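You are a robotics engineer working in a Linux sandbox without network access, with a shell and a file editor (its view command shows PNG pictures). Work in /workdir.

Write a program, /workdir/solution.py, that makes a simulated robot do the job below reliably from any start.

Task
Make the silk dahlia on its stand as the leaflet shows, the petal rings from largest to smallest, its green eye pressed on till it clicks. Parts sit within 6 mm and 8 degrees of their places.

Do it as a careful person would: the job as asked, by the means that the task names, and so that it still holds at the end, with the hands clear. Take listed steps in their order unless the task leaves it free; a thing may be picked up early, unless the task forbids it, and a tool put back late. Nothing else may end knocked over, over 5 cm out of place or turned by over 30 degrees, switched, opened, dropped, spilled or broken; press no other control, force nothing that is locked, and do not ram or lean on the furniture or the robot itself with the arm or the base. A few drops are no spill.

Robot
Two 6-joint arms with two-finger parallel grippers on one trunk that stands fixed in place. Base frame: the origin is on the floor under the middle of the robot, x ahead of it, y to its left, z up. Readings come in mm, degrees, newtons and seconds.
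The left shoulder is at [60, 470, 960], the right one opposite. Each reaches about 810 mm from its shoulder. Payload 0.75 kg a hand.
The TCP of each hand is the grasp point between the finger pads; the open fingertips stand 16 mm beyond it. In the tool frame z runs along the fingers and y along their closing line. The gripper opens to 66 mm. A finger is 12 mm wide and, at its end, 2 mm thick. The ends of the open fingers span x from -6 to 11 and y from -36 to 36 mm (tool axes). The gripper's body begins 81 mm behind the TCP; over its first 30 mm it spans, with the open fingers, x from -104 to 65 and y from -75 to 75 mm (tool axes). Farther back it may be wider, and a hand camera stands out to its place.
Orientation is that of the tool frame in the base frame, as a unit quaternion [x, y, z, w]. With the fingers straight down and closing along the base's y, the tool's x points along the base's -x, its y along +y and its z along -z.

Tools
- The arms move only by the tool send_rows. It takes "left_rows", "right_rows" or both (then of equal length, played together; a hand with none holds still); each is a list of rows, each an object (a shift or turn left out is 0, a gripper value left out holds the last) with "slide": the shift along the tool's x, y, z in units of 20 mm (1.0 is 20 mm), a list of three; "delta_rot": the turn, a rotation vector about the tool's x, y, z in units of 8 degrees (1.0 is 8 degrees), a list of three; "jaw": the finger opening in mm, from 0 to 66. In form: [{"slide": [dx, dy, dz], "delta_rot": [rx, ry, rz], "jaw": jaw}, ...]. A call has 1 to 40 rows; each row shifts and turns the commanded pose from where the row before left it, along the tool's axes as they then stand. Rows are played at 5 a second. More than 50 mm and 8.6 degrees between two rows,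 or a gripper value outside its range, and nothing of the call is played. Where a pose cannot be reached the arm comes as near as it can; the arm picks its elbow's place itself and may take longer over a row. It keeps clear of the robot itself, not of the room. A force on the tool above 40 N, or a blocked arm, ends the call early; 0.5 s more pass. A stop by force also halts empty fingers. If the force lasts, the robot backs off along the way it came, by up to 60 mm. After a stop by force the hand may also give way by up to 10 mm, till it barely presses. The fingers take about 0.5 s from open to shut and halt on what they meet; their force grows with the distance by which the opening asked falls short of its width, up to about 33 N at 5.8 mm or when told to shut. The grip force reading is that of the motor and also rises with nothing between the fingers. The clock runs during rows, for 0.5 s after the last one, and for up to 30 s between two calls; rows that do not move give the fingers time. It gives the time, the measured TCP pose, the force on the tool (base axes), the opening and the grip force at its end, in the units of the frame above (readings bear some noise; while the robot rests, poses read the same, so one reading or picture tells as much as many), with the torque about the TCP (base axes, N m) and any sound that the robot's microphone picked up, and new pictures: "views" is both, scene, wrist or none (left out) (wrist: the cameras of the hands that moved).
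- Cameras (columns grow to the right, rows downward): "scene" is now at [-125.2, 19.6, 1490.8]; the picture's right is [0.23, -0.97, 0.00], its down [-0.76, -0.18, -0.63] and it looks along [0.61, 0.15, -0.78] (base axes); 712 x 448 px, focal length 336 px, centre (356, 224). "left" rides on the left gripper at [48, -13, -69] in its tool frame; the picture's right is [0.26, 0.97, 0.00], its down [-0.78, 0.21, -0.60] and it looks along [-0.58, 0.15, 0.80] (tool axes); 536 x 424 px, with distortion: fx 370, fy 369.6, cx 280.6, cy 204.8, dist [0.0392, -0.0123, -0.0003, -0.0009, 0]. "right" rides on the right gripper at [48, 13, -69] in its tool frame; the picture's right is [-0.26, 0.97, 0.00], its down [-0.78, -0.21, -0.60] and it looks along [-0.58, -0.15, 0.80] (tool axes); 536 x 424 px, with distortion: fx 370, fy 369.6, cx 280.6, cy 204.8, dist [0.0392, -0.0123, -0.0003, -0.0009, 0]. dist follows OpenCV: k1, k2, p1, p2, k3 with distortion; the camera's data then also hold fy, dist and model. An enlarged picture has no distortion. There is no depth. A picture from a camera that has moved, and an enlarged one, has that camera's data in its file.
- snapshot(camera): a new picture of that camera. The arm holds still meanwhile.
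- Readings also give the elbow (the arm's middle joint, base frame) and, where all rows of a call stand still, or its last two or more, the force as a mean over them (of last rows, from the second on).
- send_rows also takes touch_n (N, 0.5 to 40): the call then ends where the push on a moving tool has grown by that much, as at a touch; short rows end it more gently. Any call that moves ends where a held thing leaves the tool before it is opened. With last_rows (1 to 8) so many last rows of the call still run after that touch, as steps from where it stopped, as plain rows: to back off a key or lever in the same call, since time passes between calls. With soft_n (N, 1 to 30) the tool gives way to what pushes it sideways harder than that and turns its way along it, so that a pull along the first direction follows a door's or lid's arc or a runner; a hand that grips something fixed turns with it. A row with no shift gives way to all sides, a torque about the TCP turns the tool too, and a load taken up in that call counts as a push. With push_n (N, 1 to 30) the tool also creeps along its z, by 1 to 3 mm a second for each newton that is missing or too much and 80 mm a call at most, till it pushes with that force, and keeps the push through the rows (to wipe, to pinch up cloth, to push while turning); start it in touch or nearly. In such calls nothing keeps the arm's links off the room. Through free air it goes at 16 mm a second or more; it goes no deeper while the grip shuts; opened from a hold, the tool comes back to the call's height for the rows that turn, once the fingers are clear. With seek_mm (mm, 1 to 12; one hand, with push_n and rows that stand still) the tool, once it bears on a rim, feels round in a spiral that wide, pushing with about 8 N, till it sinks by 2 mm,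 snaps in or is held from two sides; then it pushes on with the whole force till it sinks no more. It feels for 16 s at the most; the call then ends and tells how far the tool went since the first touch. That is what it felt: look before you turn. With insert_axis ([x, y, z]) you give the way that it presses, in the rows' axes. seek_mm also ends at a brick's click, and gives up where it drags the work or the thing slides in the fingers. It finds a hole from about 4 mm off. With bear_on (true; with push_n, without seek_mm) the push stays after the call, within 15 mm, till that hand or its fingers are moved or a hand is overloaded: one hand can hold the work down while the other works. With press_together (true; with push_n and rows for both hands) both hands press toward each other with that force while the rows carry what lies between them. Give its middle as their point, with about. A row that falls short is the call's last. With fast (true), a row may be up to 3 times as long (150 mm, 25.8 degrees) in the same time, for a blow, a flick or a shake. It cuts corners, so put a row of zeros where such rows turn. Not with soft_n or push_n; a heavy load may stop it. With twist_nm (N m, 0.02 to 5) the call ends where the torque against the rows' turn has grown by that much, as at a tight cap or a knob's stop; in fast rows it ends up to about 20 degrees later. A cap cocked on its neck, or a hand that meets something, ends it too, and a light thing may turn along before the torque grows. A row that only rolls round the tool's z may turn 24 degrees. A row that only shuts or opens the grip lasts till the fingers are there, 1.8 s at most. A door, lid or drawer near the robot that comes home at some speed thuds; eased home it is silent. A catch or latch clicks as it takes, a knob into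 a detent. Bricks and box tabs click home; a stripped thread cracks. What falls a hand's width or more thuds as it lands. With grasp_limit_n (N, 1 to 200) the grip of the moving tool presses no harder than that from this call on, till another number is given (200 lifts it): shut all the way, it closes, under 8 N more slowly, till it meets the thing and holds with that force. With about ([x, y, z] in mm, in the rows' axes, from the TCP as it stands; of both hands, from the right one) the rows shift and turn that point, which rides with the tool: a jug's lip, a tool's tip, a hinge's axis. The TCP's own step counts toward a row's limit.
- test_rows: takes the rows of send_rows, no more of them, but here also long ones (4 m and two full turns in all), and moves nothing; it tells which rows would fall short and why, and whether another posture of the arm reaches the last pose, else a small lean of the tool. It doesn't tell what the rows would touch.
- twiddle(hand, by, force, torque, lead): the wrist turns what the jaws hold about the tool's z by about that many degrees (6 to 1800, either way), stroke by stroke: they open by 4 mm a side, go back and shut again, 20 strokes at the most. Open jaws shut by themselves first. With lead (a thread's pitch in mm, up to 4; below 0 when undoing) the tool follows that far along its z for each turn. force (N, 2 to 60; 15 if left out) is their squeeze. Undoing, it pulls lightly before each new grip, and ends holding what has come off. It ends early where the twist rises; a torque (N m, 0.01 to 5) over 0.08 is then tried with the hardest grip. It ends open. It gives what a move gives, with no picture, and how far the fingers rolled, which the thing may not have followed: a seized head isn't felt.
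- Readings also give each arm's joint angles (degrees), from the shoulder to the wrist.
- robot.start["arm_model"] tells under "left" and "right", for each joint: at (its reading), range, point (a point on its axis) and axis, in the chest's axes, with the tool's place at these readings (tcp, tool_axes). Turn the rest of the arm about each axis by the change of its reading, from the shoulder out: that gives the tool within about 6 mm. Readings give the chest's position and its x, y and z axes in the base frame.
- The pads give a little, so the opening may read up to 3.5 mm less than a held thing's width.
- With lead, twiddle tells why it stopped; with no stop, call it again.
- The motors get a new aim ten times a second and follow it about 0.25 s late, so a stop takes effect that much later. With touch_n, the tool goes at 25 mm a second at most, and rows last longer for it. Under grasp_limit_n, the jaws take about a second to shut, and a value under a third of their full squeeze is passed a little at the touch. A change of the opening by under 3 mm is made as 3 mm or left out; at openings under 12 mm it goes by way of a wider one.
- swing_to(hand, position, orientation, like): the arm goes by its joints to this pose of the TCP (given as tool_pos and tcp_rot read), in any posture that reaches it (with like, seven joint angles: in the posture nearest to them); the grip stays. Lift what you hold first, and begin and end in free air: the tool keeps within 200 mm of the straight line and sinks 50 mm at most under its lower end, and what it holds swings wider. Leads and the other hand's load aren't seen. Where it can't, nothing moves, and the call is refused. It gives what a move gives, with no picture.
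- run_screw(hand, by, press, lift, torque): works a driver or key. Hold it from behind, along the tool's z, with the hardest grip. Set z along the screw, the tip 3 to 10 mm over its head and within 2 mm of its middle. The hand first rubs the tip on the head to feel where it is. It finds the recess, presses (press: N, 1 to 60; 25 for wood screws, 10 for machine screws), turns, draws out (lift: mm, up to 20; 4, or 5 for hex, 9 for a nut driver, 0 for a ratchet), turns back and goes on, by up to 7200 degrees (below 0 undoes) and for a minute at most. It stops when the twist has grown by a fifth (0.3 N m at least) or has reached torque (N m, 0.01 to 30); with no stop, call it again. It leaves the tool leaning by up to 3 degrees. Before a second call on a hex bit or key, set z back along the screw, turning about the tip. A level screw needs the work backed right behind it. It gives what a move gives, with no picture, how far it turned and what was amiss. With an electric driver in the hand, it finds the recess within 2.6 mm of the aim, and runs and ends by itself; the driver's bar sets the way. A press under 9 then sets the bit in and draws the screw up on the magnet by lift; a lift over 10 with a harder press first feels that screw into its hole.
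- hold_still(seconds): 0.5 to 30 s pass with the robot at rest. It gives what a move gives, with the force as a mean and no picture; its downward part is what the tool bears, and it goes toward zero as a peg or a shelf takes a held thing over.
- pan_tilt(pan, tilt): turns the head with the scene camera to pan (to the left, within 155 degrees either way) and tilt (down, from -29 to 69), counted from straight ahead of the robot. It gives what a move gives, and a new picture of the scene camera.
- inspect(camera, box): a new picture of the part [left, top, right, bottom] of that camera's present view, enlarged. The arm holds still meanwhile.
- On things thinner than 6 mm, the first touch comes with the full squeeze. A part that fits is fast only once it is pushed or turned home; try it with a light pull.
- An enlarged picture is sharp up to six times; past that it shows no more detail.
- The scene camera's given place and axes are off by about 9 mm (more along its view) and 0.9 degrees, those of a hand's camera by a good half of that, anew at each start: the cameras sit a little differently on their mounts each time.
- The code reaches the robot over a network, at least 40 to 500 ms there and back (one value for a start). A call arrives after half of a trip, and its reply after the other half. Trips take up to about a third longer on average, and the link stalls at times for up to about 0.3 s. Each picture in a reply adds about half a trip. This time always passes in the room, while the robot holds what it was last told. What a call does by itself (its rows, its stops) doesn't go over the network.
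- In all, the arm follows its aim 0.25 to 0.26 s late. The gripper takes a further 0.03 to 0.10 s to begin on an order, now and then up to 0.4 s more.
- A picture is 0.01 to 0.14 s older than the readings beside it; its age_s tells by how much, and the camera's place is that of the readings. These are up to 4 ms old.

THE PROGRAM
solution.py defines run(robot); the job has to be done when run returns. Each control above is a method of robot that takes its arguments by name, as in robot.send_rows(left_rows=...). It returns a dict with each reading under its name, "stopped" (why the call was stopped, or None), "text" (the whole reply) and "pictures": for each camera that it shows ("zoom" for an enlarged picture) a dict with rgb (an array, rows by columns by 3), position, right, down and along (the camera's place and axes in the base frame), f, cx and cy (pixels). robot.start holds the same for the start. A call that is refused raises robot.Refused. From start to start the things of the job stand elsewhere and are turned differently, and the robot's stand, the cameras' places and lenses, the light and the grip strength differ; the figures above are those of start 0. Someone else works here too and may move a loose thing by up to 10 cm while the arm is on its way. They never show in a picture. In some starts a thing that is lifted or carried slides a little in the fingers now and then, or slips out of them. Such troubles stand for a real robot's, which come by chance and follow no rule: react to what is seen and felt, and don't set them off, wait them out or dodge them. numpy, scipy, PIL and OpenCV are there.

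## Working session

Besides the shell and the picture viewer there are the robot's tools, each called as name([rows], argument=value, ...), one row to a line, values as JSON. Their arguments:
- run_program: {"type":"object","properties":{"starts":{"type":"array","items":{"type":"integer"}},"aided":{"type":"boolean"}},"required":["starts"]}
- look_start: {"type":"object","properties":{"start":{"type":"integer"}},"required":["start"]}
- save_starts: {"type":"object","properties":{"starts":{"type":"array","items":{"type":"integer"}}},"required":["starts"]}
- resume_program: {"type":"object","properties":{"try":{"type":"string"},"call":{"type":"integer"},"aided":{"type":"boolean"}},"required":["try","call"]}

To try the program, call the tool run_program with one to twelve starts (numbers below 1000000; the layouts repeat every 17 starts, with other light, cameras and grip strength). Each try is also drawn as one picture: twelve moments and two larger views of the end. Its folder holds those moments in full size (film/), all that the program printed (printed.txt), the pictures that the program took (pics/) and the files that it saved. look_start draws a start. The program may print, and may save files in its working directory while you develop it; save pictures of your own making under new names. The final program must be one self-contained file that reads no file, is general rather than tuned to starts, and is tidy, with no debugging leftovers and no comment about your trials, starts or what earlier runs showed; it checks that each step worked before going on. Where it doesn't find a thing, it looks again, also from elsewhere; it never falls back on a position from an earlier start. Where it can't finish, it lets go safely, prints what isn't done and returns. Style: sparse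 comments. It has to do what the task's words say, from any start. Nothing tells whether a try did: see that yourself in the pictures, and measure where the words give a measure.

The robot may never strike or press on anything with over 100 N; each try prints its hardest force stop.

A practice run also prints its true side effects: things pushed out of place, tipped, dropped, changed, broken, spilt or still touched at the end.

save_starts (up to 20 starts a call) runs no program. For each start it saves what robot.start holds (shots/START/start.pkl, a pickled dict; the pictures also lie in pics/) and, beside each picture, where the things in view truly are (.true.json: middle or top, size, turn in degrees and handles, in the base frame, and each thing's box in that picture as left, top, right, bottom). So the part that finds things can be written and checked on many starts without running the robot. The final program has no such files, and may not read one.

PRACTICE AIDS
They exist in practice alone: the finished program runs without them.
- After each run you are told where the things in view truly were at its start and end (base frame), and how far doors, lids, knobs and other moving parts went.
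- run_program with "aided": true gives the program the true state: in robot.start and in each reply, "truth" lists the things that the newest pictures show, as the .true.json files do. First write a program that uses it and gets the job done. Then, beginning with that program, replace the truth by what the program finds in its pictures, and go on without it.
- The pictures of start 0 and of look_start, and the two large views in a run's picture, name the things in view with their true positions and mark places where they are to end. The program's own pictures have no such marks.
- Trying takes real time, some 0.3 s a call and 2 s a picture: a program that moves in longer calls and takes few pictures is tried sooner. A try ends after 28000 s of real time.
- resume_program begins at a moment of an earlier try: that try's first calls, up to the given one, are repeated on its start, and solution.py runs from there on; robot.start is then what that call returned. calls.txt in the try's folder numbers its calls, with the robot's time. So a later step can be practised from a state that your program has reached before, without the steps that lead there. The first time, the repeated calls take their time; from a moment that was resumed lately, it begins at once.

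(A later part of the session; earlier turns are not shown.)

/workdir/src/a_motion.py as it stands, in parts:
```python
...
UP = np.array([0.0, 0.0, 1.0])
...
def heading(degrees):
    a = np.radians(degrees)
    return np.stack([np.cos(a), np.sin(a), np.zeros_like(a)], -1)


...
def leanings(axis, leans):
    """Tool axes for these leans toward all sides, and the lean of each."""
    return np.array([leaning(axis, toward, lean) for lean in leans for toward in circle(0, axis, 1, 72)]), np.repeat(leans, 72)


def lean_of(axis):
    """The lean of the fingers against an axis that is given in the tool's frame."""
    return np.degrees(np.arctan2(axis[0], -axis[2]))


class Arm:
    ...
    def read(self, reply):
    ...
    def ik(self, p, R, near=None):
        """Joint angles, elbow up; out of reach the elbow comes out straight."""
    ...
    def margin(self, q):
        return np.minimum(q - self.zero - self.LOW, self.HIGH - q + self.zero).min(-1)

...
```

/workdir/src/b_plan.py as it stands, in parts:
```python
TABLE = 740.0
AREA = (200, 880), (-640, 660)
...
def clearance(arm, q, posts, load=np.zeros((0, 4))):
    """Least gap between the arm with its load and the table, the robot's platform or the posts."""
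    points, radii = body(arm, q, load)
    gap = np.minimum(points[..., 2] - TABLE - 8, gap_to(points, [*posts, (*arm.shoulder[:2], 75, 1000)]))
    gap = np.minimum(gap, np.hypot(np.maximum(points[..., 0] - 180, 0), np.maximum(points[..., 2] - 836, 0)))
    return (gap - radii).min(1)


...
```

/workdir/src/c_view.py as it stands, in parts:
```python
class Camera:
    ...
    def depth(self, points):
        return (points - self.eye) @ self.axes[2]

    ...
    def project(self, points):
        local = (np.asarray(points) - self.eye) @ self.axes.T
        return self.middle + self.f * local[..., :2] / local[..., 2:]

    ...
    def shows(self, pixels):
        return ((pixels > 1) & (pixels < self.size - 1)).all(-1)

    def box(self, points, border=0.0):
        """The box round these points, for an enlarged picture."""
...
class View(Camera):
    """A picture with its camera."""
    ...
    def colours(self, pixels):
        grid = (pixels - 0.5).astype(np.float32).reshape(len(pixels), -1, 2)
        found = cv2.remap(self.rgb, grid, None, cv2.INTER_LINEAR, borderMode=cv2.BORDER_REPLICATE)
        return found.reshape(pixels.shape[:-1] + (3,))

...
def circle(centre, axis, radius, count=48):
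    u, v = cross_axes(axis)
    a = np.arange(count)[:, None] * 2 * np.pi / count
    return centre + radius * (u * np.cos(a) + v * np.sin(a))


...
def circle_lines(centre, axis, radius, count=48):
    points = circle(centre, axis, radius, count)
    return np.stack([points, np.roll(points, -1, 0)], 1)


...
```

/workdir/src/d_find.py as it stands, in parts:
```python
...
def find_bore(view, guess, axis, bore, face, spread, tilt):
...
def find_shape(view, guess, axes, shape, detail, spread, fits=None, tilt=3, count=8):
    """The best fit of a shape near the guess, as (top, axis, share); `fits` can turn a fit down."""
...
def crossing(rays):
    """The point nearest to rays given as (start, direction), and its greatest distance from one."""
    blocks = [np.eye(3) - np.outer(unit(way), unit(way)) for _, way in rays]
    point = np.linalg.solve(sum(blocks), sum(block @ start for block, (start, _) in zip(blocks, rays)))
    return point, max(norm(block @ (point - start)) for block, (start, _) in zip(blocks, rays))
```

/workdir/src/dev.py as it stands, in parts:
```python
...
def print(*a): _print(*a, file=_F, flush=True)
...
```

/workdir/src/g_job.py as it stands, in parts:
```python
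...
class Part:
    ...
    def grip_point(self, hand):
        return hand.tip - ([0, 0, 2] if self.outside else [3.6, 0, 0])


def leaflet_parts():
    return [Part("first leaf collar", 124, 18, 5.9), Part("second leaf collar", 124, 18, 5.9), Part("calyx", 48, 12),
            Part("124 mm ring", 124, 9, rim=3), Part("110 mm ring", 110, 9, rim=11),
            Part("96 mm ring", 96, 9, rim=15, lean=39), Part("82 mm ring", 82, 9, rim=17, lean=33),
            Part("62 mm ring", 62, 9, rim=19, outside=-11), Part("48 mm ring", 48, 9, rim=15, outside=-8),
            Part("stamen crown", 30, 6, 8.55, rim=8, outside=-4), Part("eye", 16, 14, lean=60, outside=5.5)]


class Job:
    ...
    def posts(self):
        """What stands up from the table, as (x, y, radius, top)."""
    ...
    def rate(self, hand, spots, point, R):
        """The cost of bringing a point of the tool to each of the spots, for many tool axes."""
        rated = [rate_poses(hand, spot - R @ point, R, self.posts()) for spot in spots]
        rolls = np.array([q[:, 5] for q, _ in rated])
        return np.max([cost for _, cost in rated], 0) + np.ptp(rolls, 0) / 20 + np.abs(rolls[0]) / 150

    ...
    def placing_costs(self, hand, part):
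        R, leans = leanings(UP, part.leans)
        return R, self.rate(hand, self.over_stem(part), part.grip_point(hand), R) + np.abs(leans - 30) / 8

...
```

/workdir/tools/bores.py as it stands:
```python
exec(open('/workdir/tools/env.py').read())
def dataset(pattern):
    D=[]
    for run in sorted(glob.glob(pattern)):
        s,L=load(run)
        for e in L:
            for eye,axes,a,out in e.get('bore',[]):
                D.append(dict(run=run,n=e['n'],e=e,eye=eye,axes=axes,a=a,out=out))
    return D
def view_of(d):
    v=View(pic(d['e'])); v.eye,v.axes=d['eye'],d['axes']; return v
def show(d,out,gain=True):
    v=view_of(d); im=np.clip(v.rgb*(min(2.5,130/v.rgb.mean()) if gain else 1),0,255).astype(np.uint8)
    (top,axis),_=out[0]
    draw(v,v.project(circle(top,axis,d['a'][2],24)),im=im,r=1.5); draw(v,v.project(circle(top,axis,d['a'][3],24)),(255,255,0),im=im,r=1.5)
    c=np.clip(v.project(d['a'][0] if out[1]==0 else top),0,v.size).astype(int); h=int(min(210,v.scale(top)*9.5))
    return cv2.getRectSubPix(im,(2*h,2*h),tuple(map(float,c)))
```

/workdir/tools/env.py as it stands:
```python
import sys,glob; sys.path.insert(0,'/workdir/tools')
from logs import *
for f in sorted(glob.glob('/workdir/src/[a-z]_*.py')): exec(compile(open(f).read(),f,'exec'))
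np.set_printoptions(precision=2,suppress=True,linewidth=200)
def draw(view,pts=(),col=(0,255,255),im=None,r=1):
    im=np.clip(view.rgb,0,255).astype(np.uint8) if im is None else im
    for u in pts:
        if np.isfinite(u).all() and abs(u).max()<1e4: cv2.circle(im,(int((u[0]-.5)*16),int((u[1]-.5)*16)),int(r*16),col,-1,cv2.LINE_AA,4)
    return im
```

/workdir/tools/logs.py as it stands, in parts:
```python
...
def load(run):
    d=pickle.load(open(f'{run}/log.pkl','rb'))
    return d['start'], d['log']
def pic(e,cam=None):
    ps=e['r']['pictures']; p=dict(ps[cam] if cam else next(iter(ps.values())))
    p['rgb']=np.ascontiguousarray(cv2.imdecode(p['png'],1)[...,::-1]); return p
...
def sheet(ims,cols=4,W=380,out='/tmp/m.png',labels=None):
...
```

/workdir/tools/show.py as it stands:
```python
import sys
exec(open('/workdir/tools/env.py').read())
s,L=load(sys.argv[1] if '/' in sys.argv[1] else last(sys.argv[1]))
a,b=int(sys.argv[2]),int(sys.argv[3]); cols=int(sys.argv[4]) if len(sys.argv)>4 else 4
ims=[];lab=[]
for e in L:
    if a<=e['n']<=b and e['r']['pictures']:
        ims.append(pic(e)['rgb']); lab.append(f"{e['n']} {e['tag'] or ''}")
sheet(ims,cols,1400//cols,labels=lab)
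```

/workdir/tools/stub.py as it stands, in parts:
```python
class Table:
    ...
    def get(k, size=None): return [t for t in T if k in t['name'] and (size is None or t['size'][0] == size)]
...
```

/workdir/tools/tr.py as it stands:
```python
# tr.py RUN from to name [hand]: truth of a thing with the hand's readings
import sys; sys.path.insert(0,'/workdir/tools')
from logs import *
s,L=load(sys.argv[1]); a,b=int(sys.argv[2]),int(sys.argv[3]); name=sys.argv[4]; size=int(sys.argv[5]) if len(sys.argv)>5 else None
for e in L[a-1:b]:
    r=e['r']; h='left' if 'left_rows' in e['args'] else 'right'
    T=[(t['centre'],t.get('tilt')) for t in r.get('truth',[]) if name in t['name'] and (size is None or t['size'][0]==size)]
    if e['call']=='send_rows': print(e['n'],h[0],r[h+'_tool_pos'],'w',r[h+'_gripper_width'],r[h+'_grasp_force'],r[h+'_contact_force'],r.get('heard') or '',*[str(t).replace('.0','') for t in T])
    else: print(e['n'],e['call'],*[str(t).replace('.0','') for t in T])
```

View /tmp/m.png

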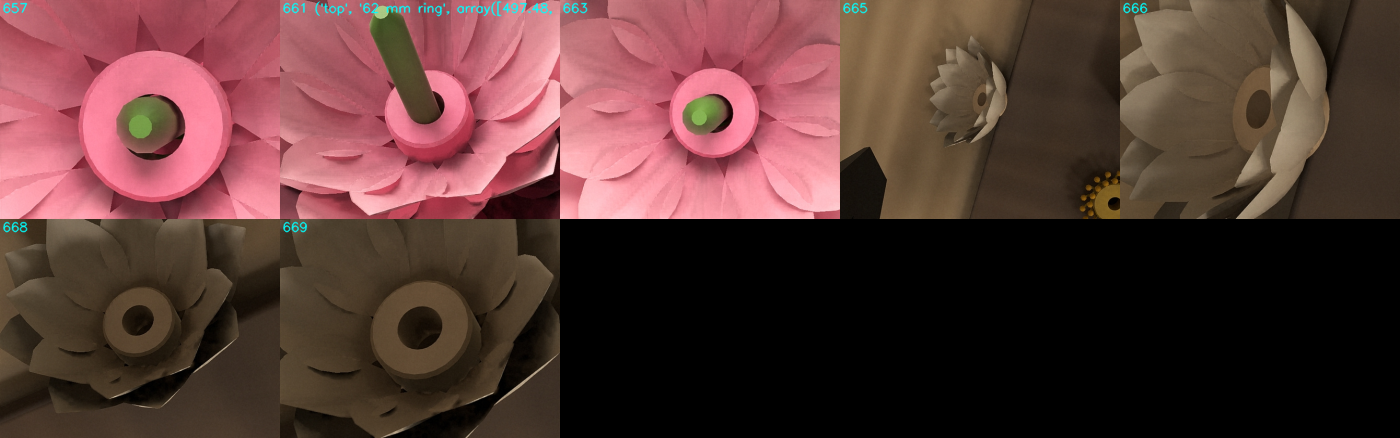

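```bash
cd /workdir; sed -n '/put_on ..eye/,$p' runs/039_start18/notes.txt | head -20; cat > /tmp/a.py <<'E'
exec(open('/workdir/tools/bores.py').read())
s,L=load('runs/039_start18')
class Rb: start=s
note=print
j=Job(Rb); h=j.hands[1]; part=j.eye
j.tip=np.array([397,-22,921.]); j.stand=np.array([397,-22,778.]); j.stack=108
class T: walls=[]
j.table=T
R,c=j.placing_costs(h,part); print(part.leans,c.reshape(len(part.leans),-1).min(1))
for spot in ([402,-130,745.],[536,-498,745]):
  for az in range(0,360,30):
    axis=heading(az); top=spot+axis*7
    R,leans=leanings(axis,np.arange(40,91,5))
    grip=top-axis*part.depth; pt=part.grip_point(h)
    q=h.ik(grip-R@pt,R); g=clearance(h,q,j.posts()); m=h.margin(q)
    c=j.rate(h,[grip,grip+UP*40],pt,R)
    print(az,c.reshape(11,-1).min(1).round(0), g.reshape(11,-1).max(1).round(0)[2:6])
E
python3 /tmp/a.py; python3 tools/tr.py runs/039_start18 678 690 eye
```

```text
== put_on ['eye']
  [684]    view [ -1.25   0.29 -25.08] tilt 178 178 mark 1.00
  [687]    view [ -0.39   0.36 -25.57] tilt 179 179 mark 0.99
  [690] TROUBLE the eye has moved
  [707] SURVEY eye [ 593. -478.  762.] [528.0, -530.0, 747.0] 180
  [712]    view [ -0.95  -0.66 -25.64] tilt 179 179 mark 1.00
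  [715]    view [ -0.21  -0.18 -25.34] tilt 179 179 mark 0.99
  [725] at [ 0.31 -1.02 -0.32] up 0.4 [-2.2  0.9  1.7] True tilt 180 lean 138
  [727] in hand [-0.81  0.08 19.93] moved 3.0 turned 5.1 lean -141.9 side -2.9 mark 0.67 15.0
  [729] TROUBLE the eye has to be taken anew
  [734] set down eye [ 400.   -130.    746.25] tilt 102
  [757] SURVEY eye [ 528. -530.  762.] [402.0, -130.0, 748.0] 90
  [762]    view [ -8.11   2.95 -17.56] tilt 90 90 mark 0.93
  [765]    view [ -7.69   2.91 -16.75] tilt 88 88 mark 0.89
  [776] at [ 0.36 -0.6   0.59] up -0.6 [-3.2 -1.8  1.1] True tilt 89 lean 100
  [778] in hand [ 8.27  0.2  13.74] moved 2.4 turned 1.0 lean 99.4 side -0.1 mark 0.68 15.0
  [780] TROUBLE the eye has to be taken anew
  [785] set down eye [ 540.   -500.    747.53] tilt 57
  [807] SURVEY eye [ 402. -130.  762.] [536.0, -498.0, 748.0] 90
  [812]    view [ -3.77   6.48 -18.24] tilt 88 88 mark 0.94
[60 57 54 51 48 45 42 39 36 33 30 27 24 21 18 15 12  9  6  3  0] [ inf  inf  inf  inf  inf  inf 9.38 8.02 6.77 5.64 4.6  4.4  4.29 4.24 4.46 4.81 5.16 5.5  5.83 6.19 6.66]
0 [inf inf 12.  8.  9. 12. 12. 14. inf inf inf] [7. 7. 6. 7.]
30 [inf inf inf inf inf inf inf inf 10.  9.  8.] [-3. -2. -0.  1.]
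60 [inf inf inf inf inf inf inf inf 10.  7.  6.] [-11.  -8.  -4.  -5.]
90 [inf inf inf inf inf inf inf inf inf inf inf] [-21. -20. -21. -21.]
120 [inf inf inf inf inf inf inf inf inf 12. 13.] [-17. -11. -10.  -6.]
150 [inf inf inf inf inf inf inf inf inf inf  9.] [-6. -5. -2.  1.]
180 [inf inf 12. inf inf inf inf inf 11.  7.  6.] [5. 4. 6. 5.]
210 [inf inf 13. inf 18. 12.  7.  4.  4.  6.  6.] [ 9. 11. 13. 12.]
240 [inf inf 10.  8.  7.  5.  4.  5.  4.  6.  6.] [ 9. 13. 11. 10.]
270 [inf inf  6.  4.  5.  7. inf inf inf inf inf] [ 9. 13. 10.  6.]
300 [inf inf  6.  4.  5.  5.  7.  9. inf inf 14.] [ 9. 13. 11. 10.]
330 [inf inf  6.  4.  4.  4.  3.  4.  5.  6. 13.] [ 9. 11. 13. 12.]
0 [inf inf inf inf inf 10.  8.  6.  6.  5.  4.] [10. 13. 15. 16.]
30 [inf inf inf  9.  5.  3.  2.  2.  2.  2.  2.] [ 9. 13. 15. 16.]
60 [inf inf  6.  4.  3.  2.  2.  2.  2.  1.  1.] [ 9. 13. 15. 16.]
90 [inf inf  5.  4.  3.  2.  2.  2.  1.  1.  1.] [ 9. 13. 15. 16.]
120 [inf inf  6.  4.  3.  2.  2.  1.  1.  1.  1.] [ 9. 13. 15. 16.]
150 [inf inf  8.  6.  5.  4.  2.  1.  1.  1.  1.] [ 9. 13. 15. 16.]
180 [inf inf 13. 11.  9.  7.  4.  1.  1.  1.  1.] [ 9. 13. 15. 16.]
210 [inf inf  7.  5.  4.  3.  2.  1.  1.  1.  1.] [ 9. 13. 15. 16.]
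240 [inf inf  6.  4.  3.  2.  2.  2.  1.  1.  1.] [ 9. 13. 15. 16.]
270 [inf inf  5.  3.  3.  2.  2.  2.  1.  1.  1.] [ 9. 13. 15. 16.]
300 [inf inf  8.  5.  3.  2.  2.  2.  2.  2.  1.] [ 9. 13. 15. 16.]
330 [inf inf inf 12.  6.  3.  3.  2.  2.  2.  2.] [ 9. 13. 15. 16.]
678 r [449.5, -71.1, 992.4] w 59.5 0.0 [6.4, 3.3, -0.5]  ([593, -478, 747], 180)
679 inspect ([593, -478, 747], 180)
680 r [404.3, -33.7, 989.8] w 59.5 0.1 [-7.8, -6.2, -1.7]  ([593, -478, 747], 180)
681 inspect ([593, -478, 747], 180)
682 r [604.5, -492.7, 862.3] w 59.5 0.1 [2.7, 0.2, 1.0]  ([593, -478, 747], 180)
683 inspect ([593, -478, 747], 180)
684 inspect ([593, -478, 747], 180)
685 r [571.9, -475.6, 825.0] w 59.5 0.1 [6.0, -1.6, -0.9]  ([593, -478, 747], 180)
686 inspect ([593, -478, 747], 180)
687 inspect ([593, -478, 747], 180)
688 r [593.0, -492.7, 808.0] w 28.7 0.2 [-2.9, 0.7, 1.5]  ([548, -515, 747], 166)
689 r [594.7, -492.2, 783.8] w 28.7 0.2 [-5.6, 2.2, 1.1]  ([528, -530, 747], 180)
690 inspect ([528, -530, 747], 180)
```

```bash
cd /workdir; python3 tools/tr.py runs/039_start22 786 813 eye; python3 tools/tr.py runs/039_start23 884 896 eye; python3 tools/show.py runs/039_start22 775 813 6
```

```text
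786 r [396.4, -43.3, 943.4] w 15.0 29.7 [1.7, 3.9, -0.2]  ([403, -42, 934], 4)
787 r [397.8, -43.2, 945.2] w 15.0 30.3 [3.5, 4.1, -1.2]  ([405, -42, 936], 5)
788 r [396.9, -42.2, 943.5] w 15.0 30.0 [4.8, 7.8, 0.2]  ([403, -40, 934], 5)
789 r [396.8, -43.2, 943.7] w 15.0 30.1 [2.8, 4.7, -1.4]  ([403, -42, 934], 5)
790 r [396.8, -43.2, 943.9] w 15.0 30.2 [3.1, 6.4, 0.8]  ([403, -42, 934], 5)
791 r [397.0, -43.2, 941.5] w 15.0 30.6 [4.2, 6.4, 0.7]  ([403, -42, 932], 5)
792 r [396.6, -43.4, 938.6] w 15.0 29.7 [4.0, 6.7, 1.1]  ([403, -42, 929], 5)
793 r [397.2, -43.8, 937.7] w 15.0 29.7 [4.9, 7.7, 2.3]  ([404, -42, 928], 5)
794 r [397.2, -43.7, 937.0] w 15.0 30.0 [4.4, 7.3, 4.5]  ([404, -42, 928], 5)
795 r [398.1, -43.6, 936.6] w 15.0 29.7 [4.0, 6.1, 5.5]  ([405, -42, 927], 6)
796 r [397.8, -44.1, 936.3] w 15.0 30.3 [-0.3, 0.0, 4.8]  ([404, -42, 927], 6)
797 r [397.5, -42.6, 936.1] w 15.0 30.2 [2.1, 5.5, 8.5]  ([404, -41, 927], 6)
798 r [397.5, -42.5, 936.0] w 15.0 30.3 [1.6, 2.0, 8.3]  ([404, -41, 927], 6)
799 r [397.1, -43.9, 934.7] w 15.0 30.3 [2.4, 4.8, 10.7]  ([404, -42, 925], 6)
800 r [397.5, -43.4, 934.5] w 15.0 30.1 [1.5, 3.7, 11.2]  ([404, -42, 925], 7)
801 r [398.3, -43.2, 933.9] w 15.0 29.9 [2.0, 3.4, 13.7]  ([405, -41, 925], 7)
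802 r [397.7, -44.4, 933.8] w 15.0 30.1 [2.5, 4.7, 14.5]  ([404, -42, 925], 7)
803 r [397.7, -43.9, 932.9] w 15.0 29.9 [1.2, 2.5, 14.9]  ([404, -42, 924], 7)
804 r [398.1, -43.2, 932.8] w 15.0 29.9 [-1.8, -0.3, 15.9]  ([405, -41, 924], 8)
805 r [398.2, -42.9, 932.8] w 15.0 30.0 [0.7, 3.2, 19.0]  ([405, -41, 924], 8)
806 r [397.6, -43.7, 932.6] w 15.0 30.1 [1.3, 2.6, 20.3]  ([404, -42, 924], 8)
807 r [397.5, -43.5, 932.5] w 15.0 30.4 [2.3, 4.3, 23.8]  ([404, -42, 923], 8)
808 r [397.5, -43.3, 932.4] w 15.0 29.9 [-4.5, -4.2, 22.2] snap ([404, -42, 923], 8)
809 r [396.5, -44.6, 932.8] w 15.0 29.9 [3.0, 6.9, 4.7]  ([403, -42, 924], 8)
810 r [396.8, -44.4, 933.4] w 21.8 0.1 [0.5, 0.2, 1.9]  ([402, -43, 924], 8)
811 r [395.2, -46.4, 968.1] w 22.0 0.0 [1.2, 1.6, -2.9]  ([403, -42, 924], 8)
812 r [349.8, -30.2, 982.3] w 60.1 0.0 [0.9, 0.5, 1.4]  ([403, -42, 924], 8)
813 inspect ([403, -42, 924], 8)
884 r [444.9, -41.3, 937.8] w 14.8 30.7 [6.9, 5.5, 5.6]  ([441, -33, 927], 2)
885 r [445.3, -41.1, 937.6] w 14.8 31.0 [5.7, 5.9, 7.2]  ([441, -33, 927], 2)
886 r [444.9, -41.4, 937.4] w 14.8 31.1 [6.1, 5.1, 9.0]  ([441, -33, 927], 2)
887 r [444.6, -42.2, 937.6] w 14.8 30.9 [-1.5, -0.7, 4.8]  ([440, -34, 927], 2)
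888 r [445.0, -41.5, 936.2] w 14.8 31.1 [4.7, 3.9, 10.3]  ([441, -33, 926], 2)
889 r [444.8, -41.0, 935.9] w 14.8 30.8 [6.2, 3.8, 12.9]  ([441, -32, 925], 3)
890 r [444.2, -41.3, 935.3] w 14.8 30.8 [5.4, 4.4, 13.6]  ([440, -33, 925], 3)
891 r [443.7, -41.7, 935.1] w 14.8 30.9 [6.1, 4.2, 13.9]  ([440, -33, 925], 3)
892 r [443.7, -42.1, 931.2] w 14.8 30.8 [2.5, 2.8, 11.1] snap ([440, -34, 921], 3)
893 r [444.2, -43.2, 932.3] w 14.8 30.9 [-6.0, -4.2, -2.7]  ([440, -35, 922], 3)
894 r [444.8, -43.7, 932.2] w 21.8 0.1 [-2.0, -1.0, -0.1]  ([440, -34, 921], 2)
895 r [446.5, -47.1, 969.3] w 21.8 0.2 [-7.0, -5.4, -2.4]  ([440, -34, 921], 2)
896 r [480.0, -85.9, 980.7] w 59.8 0.0 [-2.3, -1.4, 0.1]  ([440, -34, 921], 2)
```

View /tmp/m.png

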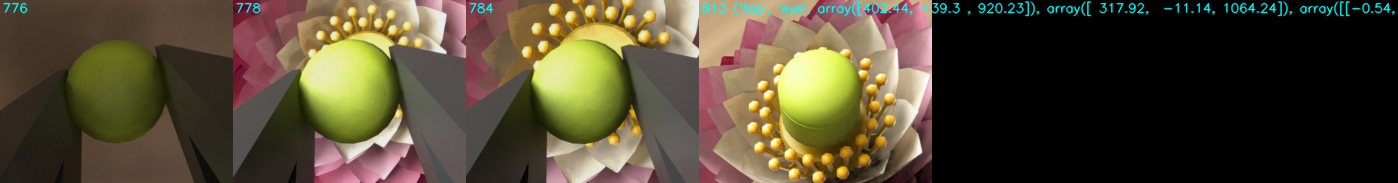

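```bash
cd /workdir; cat > /tmp/a.py <<'E'
exec(open('/workdir/tools/env.py').read())
for run,a,b in (('runs/039_start22',771,786),('runs/039_start23',860,876)):
  s,L=load(run)
  for e in L[a:b]:
    r=e['r']
    if e['call']=='send_rows':
        R=Rotation.from_quat(r['right_tcp_rot']).as_matrix(); u=R.T@UP
        print(e['n'],'lean %.1f side %.1f'%(lean_of(u),np.degrees(u[1])),r['right_gripper_width'],[(t['centre'][2],t['tilt']) for t in r['truth'] if 'eye' in t['name']], r['right_tool_pos'][2])
E
python3 /tmp/a.py
```

```text
772 lean 19.4 side -0.3 27.3 [(755.0, 0)] 764.2
773 lean 19.6 side -0.3 15.0 [(756.0, 1)] 764.3
775 lean 19.0 side -0.8 15.0 [(785.0, 0)] 792.3
777 lean 18.9 side -0.5 15.0 [(972.0, 1)] 981.8
779 lean 18.3 side -4.3 15.0 [(956.0, 4)] 965.9
780 lean 18.1 side -4.7 15.0 [(946.0, 4)] 955.6
781 lean 18.1 side -4.7 15.0 [(943.0, 4)] 952.4
782 lean 18.0 side -4.8 15.0 [(940.0, 4)] 949.1
783 lean 17.9 side -5.0 15.0 [(938.0, 5)] 947.6
785 lean 18.6 side -4.9 15.0 [(935.0, 5)] 944.4
786 lean 18.1 side -4.8 15.0 [(934.0, 4)] 943.4
861 lean 22.1 side -0.5 29.6 [(755.0, 0)] 779.6
862 lean 22.1 side -0.4 29.6 [(755.0, 0)] 771.5
863 lean 22.3 side -0.4 29.6 [(755.0, 0)] 770.2
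864 lean 22.5 side -0.4 14.8 [(756.0, 0)] 770.4
866 lean 22.3 side -0.3 14.8 [(784.0, 0)] 799.0
868 lean 19.7 side 1.0 14.8 [(972.0, 1)] 982.5
870 lean 19.7 side 0.1 14.8 [(957.0, 0)] 967.6
871 lean 20.3 side -0.2 14.8 [(945.0, 0)] 956.3
872 lean 20.8 side -0.6 14.8 [(941.0, 1)] 951.6
873 lean 20.5 side -0.2 14.8 [(941.0, 1)] 951.4
874 lean 20.7 side -0.3 14.8 [(933.0, 1)] 944.1
876 lean 20.8 side -0.9 14.8 [(935.0, 1)] 946.1
```

```bash
cd /workdir; cat > /tmp/a.py <<'E'
exec(open('/workdir/tools/bores.py').read())
P={p.name:p for p in leaflet_parts()}; ims=[];lab=[]
for run in ('runs/039_start18','runs/039_start22','runs/039_start23','runs/039_start25'):
  s,L=load(run); out=[]
  for e in L:
    if isinstance(e['tag'],tuple) and e['tag'][1]!='eye':
        _,name,top,eye,axes=e['tag']; d=dict(e=e,eye=eye,axes=axes,a=(top,UP,3.0,P[name].face,12,0))
        r=find_bore(view_of(d),*d['a']); out.append('%.2f/%.1f'%(r[1],r[0][0][0][2]-top[2])); ims.append(show(d,r)); lab.append(out[-1])
  print(out)
sheet(ims,10,140,labels=lab)
E
python3 /tmp/a.py
```

```text
['0.53/-0.2', '0.61/0.5', '0.60/1.6', '0.68/2.1', '0.62/1.6', '0.50/0.7', '0.15/18.5', '0.57/0.9', '0.49/0.9', '0.52/4.6']
['0.62/-0.2', '0.57/0.2', '0.60/3.1', '0.40/2.7', '0.58/4.0', '0.00/0.0', '0.00/0.0', '0.00/0.0', '0.49/1.8', '0.58/4.7']
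['0.60/3.1', '0.71/1.4', '0.49/1.5', '0.60/3.6', '0.65/4.0', '0.64/3.3', '0.00/0.0', '0.00/0.0', '0.00/0.0', '0.44/5.4']
['0.71/1.6', '0.68/1.6', '0.68/2.7', '0.64/1.7', '0.56/2.7', '0.58/1.8', '0.62/1.7', '0.17/2.7', '0.59/2.5', '0.54/4.7']
```

View /tmp/m.png

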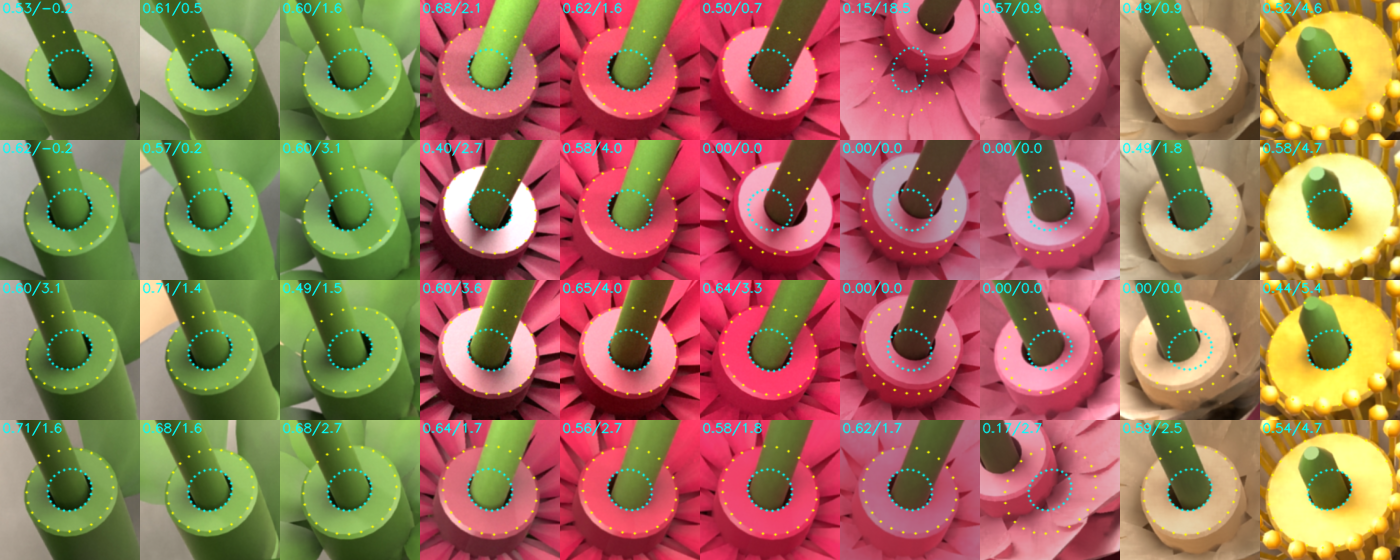

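```bash
cd /workdir; cat > /tmp/a.py <<'E'
exec(open('/workdir/tools/bores.py').read())
P={p.name:p for p in leaflet_parts()}; ims=[];lab=[]
for run in ('runs/039_start18','runs/039_start20','runs/039_start22','runs/039_start23','runs/039_start25'):
  s,L=load(run); out=[]
  for e in L:
    if isinstance(e['tag'],tuple) and e['tag'][1]!='eye':
        _,name,top,eye,axes=e['tag']; d=dict(e=e,eye=eye,axes=axes,a=(top,UP,3.0,P[name].face,12,0)); v=view_of(d)
        def hub_lines(view,top,axis): return np.vstack([circle_lines(top,axis,r,96) for r in (3,P[name].face)])
        r=find_shape(v,top,[UP],hub_lines,0.4,12,tilt=1)
        c,miss=crossing([(eye,r[0]-eye),(top,UP)])
        out.append('%.2f/%.1f/%.1f/%.1f'%(r[2],r[0][2]-top[2],c[2]-top[2],miss*2))
  print(*out)
E
python3 /tmp/a.py
```

```text
0.73/0.8/-0.3/0.1 0.77/1.3/-3.3/1.0 0.45/7.7/0.3/0.2 0.82/3.1/-0.1/0.2 0.83/2.6/2.0/1.0 0.84/2.6/3.6/0.5 0.79/2.6/2.5/0.6 0.78/1.8/-0.5/0.4 0.78/1.8/-0.9/0.1 0.81/5.1/3.0/0.4
0.79/2.6/0.4/0.1 0.56/8.0/0.1/0.9 0.83/3.2/0.2/0.0 0.80/4.0/3.5/0.8 0.82/3.9/2.6/1.0 0.56/13.4/1.9/0.3 0.54/11.9/2.1/0.3 0.77/3.8/-0.3/1.0
0.60/7.3/-0.9/0.5 0.77/1.8/-0.2/0.4 0.81/2.7/0.2/0.7 0.84/3.6/3.6/1.7 0.52/13.2/2.4/1.5 0.85/3.2/2.6/1.7 0.85/3.1/4.0/0.6 0.79/2.1/1.7/0.6 0.55/6.4/1.1/0.1 0.77/5.4/4.9/0.6
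0.72/3.0/1.2/1.2 0.77/2.7/0.7/0.5 0.72/3.5/1.5/0.3 0.84/3.7/3.6/0.6 0.82/3.7/2.2/0.3 0.56/13.3/-0.2/1.0 0.79/3.4/2.9/0.1 0.76/3.2/1.5/0.7 0.78/3.2/2.6/1.1 0.76/6.3/3.5/0.4
0.64/2.4/-1.5/0.1 0.68/2.4/0.4/0.1 0.83/2.9/1.1/0.2 0.81/2.4/1.7/0.9 0.84/2.7/2.6/1.3 0.46/11.7/0.4/0.6 0.82/2.1/1.4/0.6 0.77/2.1/1.4/0.5 0.71/3.7/1.0/0.1 0.79/5.0/3.7/0.6
```

```bash
cd /workdir; cat > tools/surveys.py <<'E'
exec(open('/workdir/tools/env.py').read())
def surveys(pattern):
    out=[]
    for run in sorted(glob.glob(pattern)):
        try: s,L=load(run)
        except Exception: continue
        cur=[]
        for e in L:
            if e['tag']=='survey':
                if e['call']=='inspect': cur.append(e)
                else: out.append(dict(run=run,n=e['n'],tiles=cur,truth=e['r'].get('truth'),whole=e)); cur=[]
    return out
E
cat > /tmp/a.py <<'E'
exec(open('/workdir/tools/surveys.py').read())
S=surveys('runs/03[89]_*'); print(len(S))
def mosaic(views,z=755):
    X,Y=np.meshgrid(np.arange(880,200,-1.),np.arange(660,-640,-1.),indexing='ij')
    P=np.dstack([X,Y,np.full_like(X,z)]); out=np.zeros(P.shape); W=np.zeros(X.shape)
    for v in views:
        px=v.project(P); w=np.clip(np.minimum(px,v.size-px).min(-1),0,20)
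        out+=v.colours(px)*w[...,None]; W+=w
    return out/np.maximum(W,1e-6)[...,None]
seen=set(); ims=[]
for s in S:
    if s['run'] in seen: continue
    seen.add(s['run']); ims.append(mosaic([View(pic(e)) for e in s['tiles']]).astype(np.uint8))
sheet(ims,2,800)
E
python3 /tmp/a.py
```

```text
63
```

View /tmp/m.png

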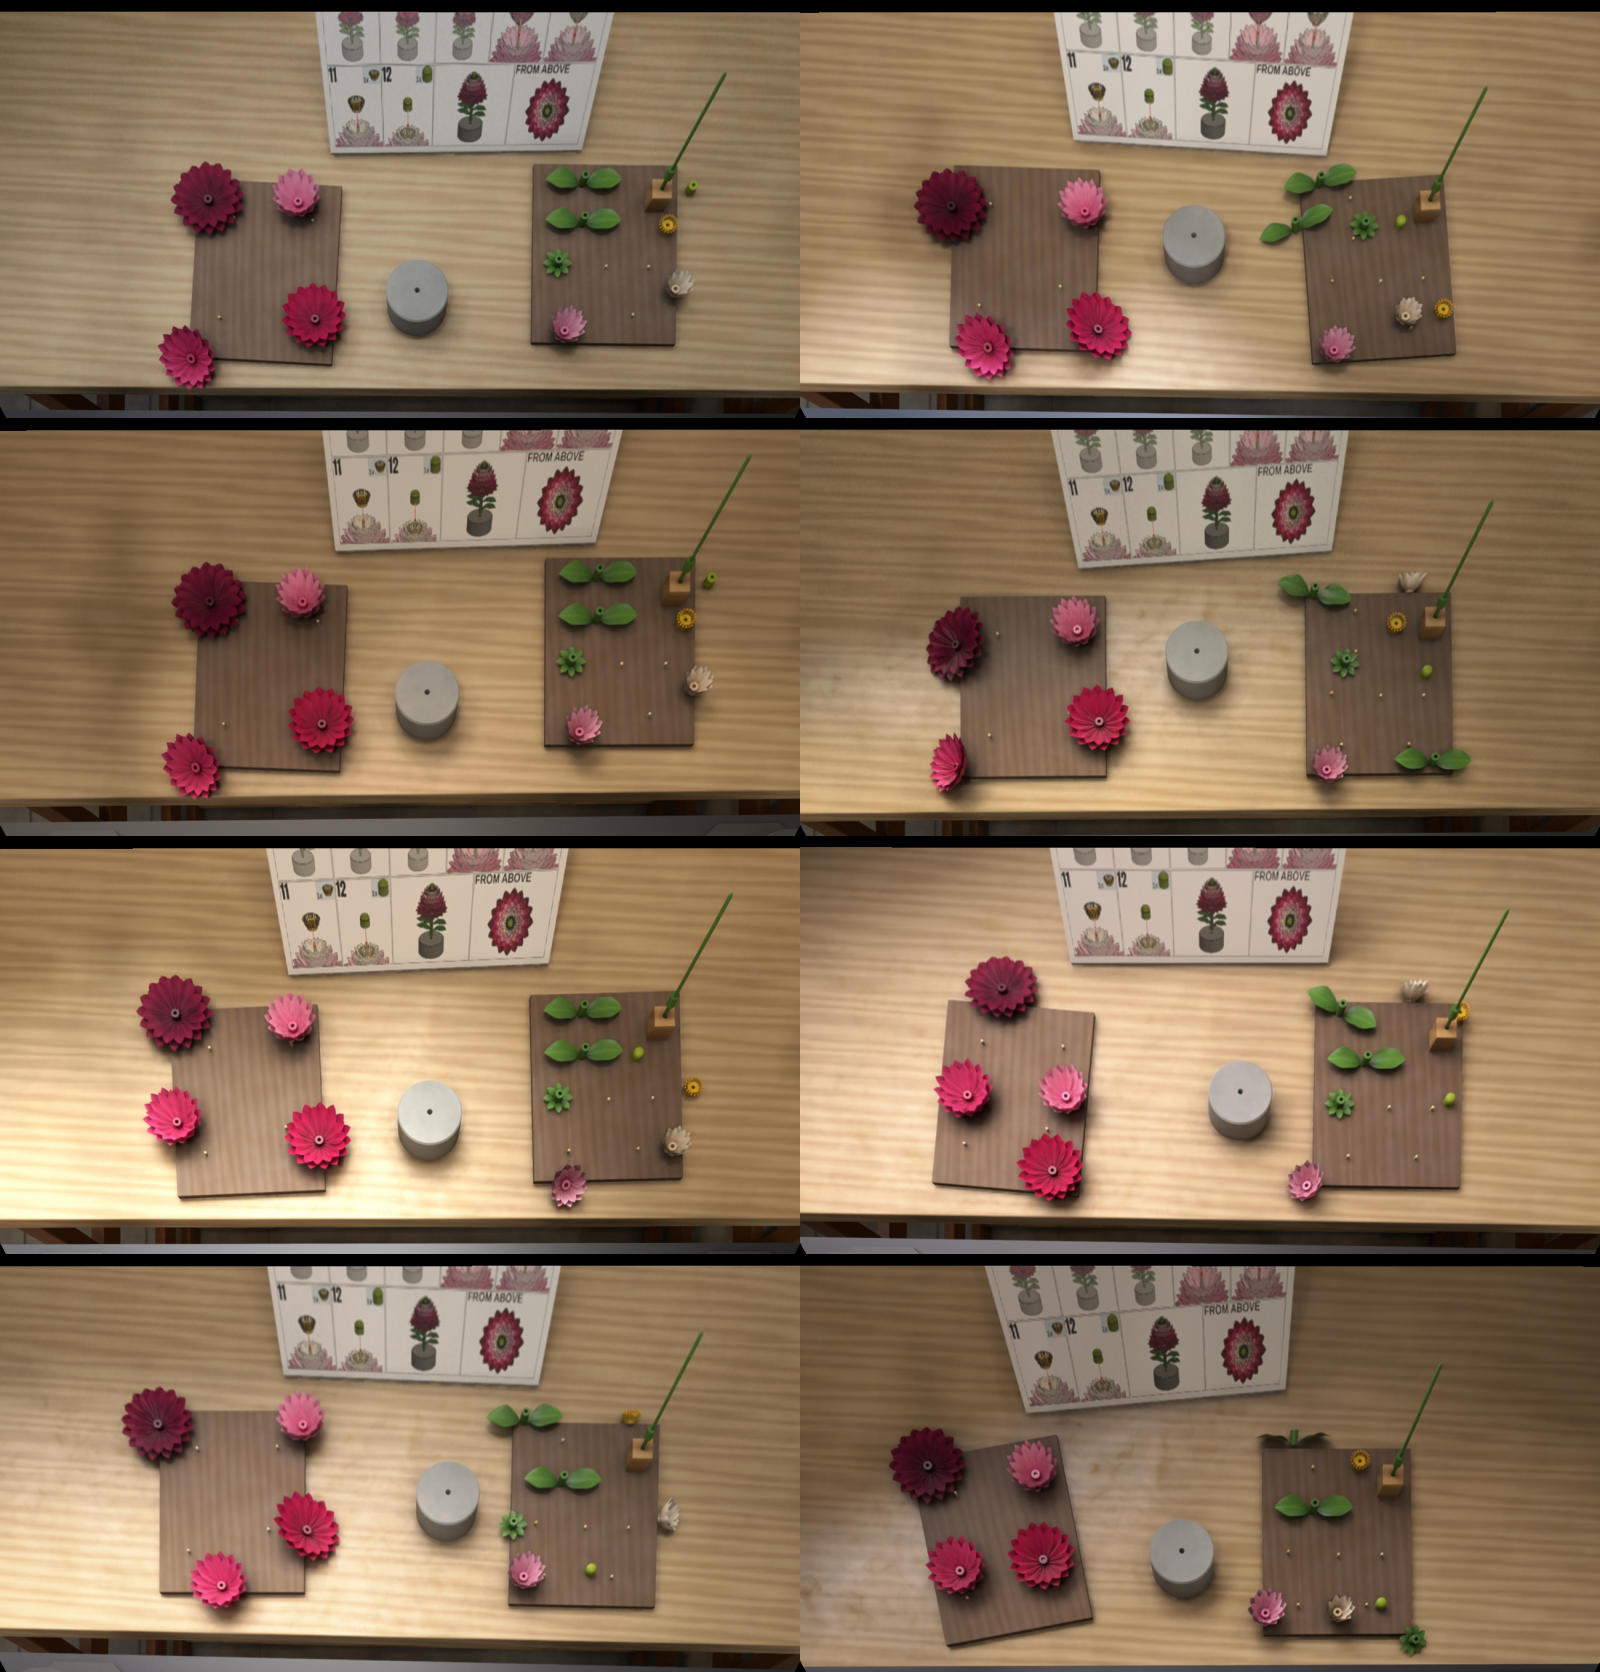

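```bash
cd /workdir; cat > /tmp/a.py <<'E'
exec(open('/workdir/tools/surveys.py').read())
S=surveys('runs/03[89]_*'); seen=set()
PINE=np.array([180,145,98.])
for s in S:
    if s['run'] in seen: continue
    seen.add(s['run']); V=[View(pic(e)) for e in s['tiles']]
    def col(P):
        for v in V:
            if v.shows(v.project(P)).all(): return v.colours(v.project(P))
    G=np.array([(x,y,740) for x in range(280,860,20) for y in range(-600,620,20)],float)
    C=np.vstack([v.colours(v.project(G)[v.shows(v.project(G))]) for v in V]); pine=np.median(C[C.sum(1)>np.median(C.sum(1))],0)
    def hsv(c):
        h=cv2.cvtColor((c*PINE/pine/255).astype(np.float32)[None],cv2.COLOR_RGB2HSV)[0]; h[:,0]=(h[:,0]+90)%360-90
        return '%d %d %d'%tuple(np.median(h,0)*[1,100,100])
    o=[]
    for t in s['truth']:
        c=np.array(t['centre']); n=t['name'].split()[-1]; r=t['size'][0]/2
        if n=='stand': P=circle(c+UP*20,UP,30)
        elif n in('ring','crown','calyx','eye'): P=circle(c+UP*3,UP,r*.45)
        elif n=='board': P=circle(np.r_[c[:2],748],UP,40)
        else: continue
        k=col(P)
        if k is not None: o.append((n+('%d'%t['size'][0] if n=='ring' else ''),hsv(k)))
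    print(pine.round(),'|'.join('%s %s'%x for x in sorted(o)))
E
python3 /tmp/a.py
```

```text
[163. 142. 114.] board 28 48 43|calyx 69 48 43|crown 36 67 49|eye 34 51 57|ring110 -10 80 55|ring124 -9 70 37|ring48 34 38 64|ring62 0 41 64|ring82 -4 49 76|ring96 -11 78 56|stand 40 23 61
[167. 139. 103.] board 27 43 47|board 28 43 42|calyx 31 46 41|crown 30 52 44|eye 27 42 39|ring110 -13 79 63|ring124 -11 75 27|ring48 34 36 64|ring62 -3 40 66|ring82 -8 53 79|ring96 -13 77 65|stand 41 19 61
[159. 129.  93.] board 28 46 46|calyx 29 46 43|crown 28 47 38|eye 33 49 50|ring110 -10 81 56|ring124 -12 79 30|ring48 28 44 31|ring62 25 49 35|ring82 -6 57 41|ring96 -11 75 67|stand 39 20 70
[164. 144. 113.] board 27 47 51|board 27 50 40|calyx 76 51 39|crown 33 78 49|eye 28 52 34|ring110 -9 83 65|ring124 -8 79 28|ring48 32 44 60|ring62 2 49 66|ring82 -1 52 71|ring96 -8 74 68|stand 36 29 67
[217. 192. 157.] board 27 55 36|board 29 50 57|calyx 79 62 31|crown 33 82 30|eye 54 79 21|ring110 -7 78 64|ring124 -6 71 33|ring48 30 55 27|ring62 4 54 47|ring82 -1 60 69|ring96 -8 74 75|stand 38 30 72
[218. 184. 154.] board 29 49 52|board 29 51 41|calyx 74 59 36|crown 29 52 35|eye 29 50 41|ring110 -8 79 57|ring124 -5 66 36|ring48 34 52 53|ring62 5 48 55|ring82 -1 53 69|ring96 -8 74 65|stand 41 28 61
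[193. 169. 138.] board 28 50 41|board 29 48 57|calyx 75 50 44|crown 34 55 55|eye 34 51 44|ring110 -7 80 57|ring124 -3 63 33|ring48 32 49 51|ring62 1 48 61|ring82 -1 54 67|ring96 -9 72 82|stand 38 29 66
[143. 119.  91.] board 26 42 56|board 28 46 47|calyx 76 56 44|crown 29 48 39|eye 29 45 44|ring110 -7 75 61|ring124 -6 64 24|ring48 32 42 71|ring62 0 43 79|ring82 0 51 41|ring96 -4 66 44|stand 41 20 73
```

```bash
cd /workdir; cat > src/f_table.py <<'E'


PINE = np.array([170, 142, 106])


def disc(radius):
    return (np.hypot(*np.ogrid[-radius:radius + 1, -radius:radius + 1]) <= radius).astype(np.uint8)


def blurred(mask, width):
    return cv2.GaussianBlur(mask.astype(np.float32), (0, 0), width)


def grown(mask, radius):
    return cv2.distanceTransform((~mask).astype(np.uint8), cv2.DIST_L2, 3) <= radius


def peak(score):
    cell = np.unravel_index(np.argmax(score), score.shape)
    return np.array(cell), score[cell]


def patches(mask):
    """The cells of each connected patch, largest first."""
    labels, _ = ndimage.label(mask)
    cells = [np.argwhere(labels[box] == k + 1) + [box[0].start, box[1].start] for k, box in enumerate(ndimage.find_objects(labels))]
    return sorted(cells, key=len, reverse=True)


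class Table:
    """A map of the table's colours, a cell to the square millimetre, from pictures taken at one place."""

    def __init__(self, views):
        self.eye, self.corner = views[0].eye, np.array(AREA)[:, 0]
        self.points = np.dstack(np.meshgrid(np.arange(*AREA[0]), np.arange(*AREA[1]), [TABLE], indexing="ij"))
        total, weights = 0.0, 1e-6
        for view in views:
            pixels = view.project(self.points)
            weight = np.clip(np.minimum(pixels, view.size - pixels).min(-1), 0, 20) * (view.depth(self.points) > 0)
            total, weights = total + view.colours(pixels) * weight[..., None], weights + weight
        self.seen = weights > 2
        rgb = total / weights[..., None]
        rgb = (rgb * PINE / np.median(rgb[self.seen], 0) / 255).astype(np.float32)
        self.hue, self.saturation, self.value = cv2.split(cv2.cvtColor(blurred(rgb, 0.8), cv2.COLOR_RGB2HSV))
        self.hue = (self.hue + 90) % 360 - 90
        self.rgb = rgb
        self.top = self.table_top()
        self.open = self.top.copy()

    def coloured(self, low, high, least, most=1.0):
        return self.open & (self.hue > low) & (self.hue < high) & (self.saturation > least) & (self.saturation < most)

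    def table_top(self):
        """The table up to its near edge."""
        pine = self.seen & (np.abs(self.hue - 34) < 9) & (self.saturation > 0.15) & (self.value > 0.33)
        wide = blurred(pine, 6) > 0.7
        return self.seen & (self.points[..., 0] > np.percentile(self.points[..., 0][wide], 0.3) - 25) if wide.any() else self.seen

    def place(self, cell, z):
        """The point at this height that is seen in a cell."""
        return self.eye + (np.r_[cell + self.corner, TABLE] - self.eye) * (z - self.eye[2]) / (TABLE - self.eye[2])

    def cells(self, points):
        return (self.eye + (points - self.eye) * (TABLE - self.eye[2]) / (points[..., 2:] - self.eye[2]))[..., :2] - self.corner

    def close_off(self, cells):
        mask = np.zeros(self.open.shape, np.uint8)
        cv2.fillConvexPoly(mask, cv2.convexHull(np.round(cells[:, ::-1]).astype(np.int32)), 1)
        self.open &= mask == 0

    def hide(self, posts):
        """Leave out what lies in or behind these posts."""
        for x, y, radius, top in posts:
            self.close_off(self.cells(np.vstack([circle([x, y, z], UP, radius) for z in (TABLE, min(top, self.eye[2] - 60))])))
E
cat > /tmp/a.py <<'E'
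exec(open('/workdir/tools/surveys.py').read())
S=surveys('runs/03[89]_*'); seen=set(); ims=[]
for s in S:
    if s['run'] in seen: continue
    seen.add(s['run']); T=Table([View(pic(e)) for e in s['tiles']])
    im=np.clip(T.rgb*110,0,255).astype(np.uint8)
    for m,c in ((T.coloured(-60,10,.2),(255,0,160)),(T.coloured(76,150,.25),(0,200,0)),(T.coloured(52,76,.5),(200,255,0)),(T.coloured(30,52,.68),(255,160,0)),(T.coloured(-91,271,-1,.16),(255,255,255)),(T.coloured(10,60,.16,.27),(0,160,255))): im[m]=c
    im[~T.top]//=3
    ims.append(im[::-1,::-1][60:,150:-50])
sheet(ims,2,750)
E
python3 /tmp/a.py
```

```text
(no output)
```

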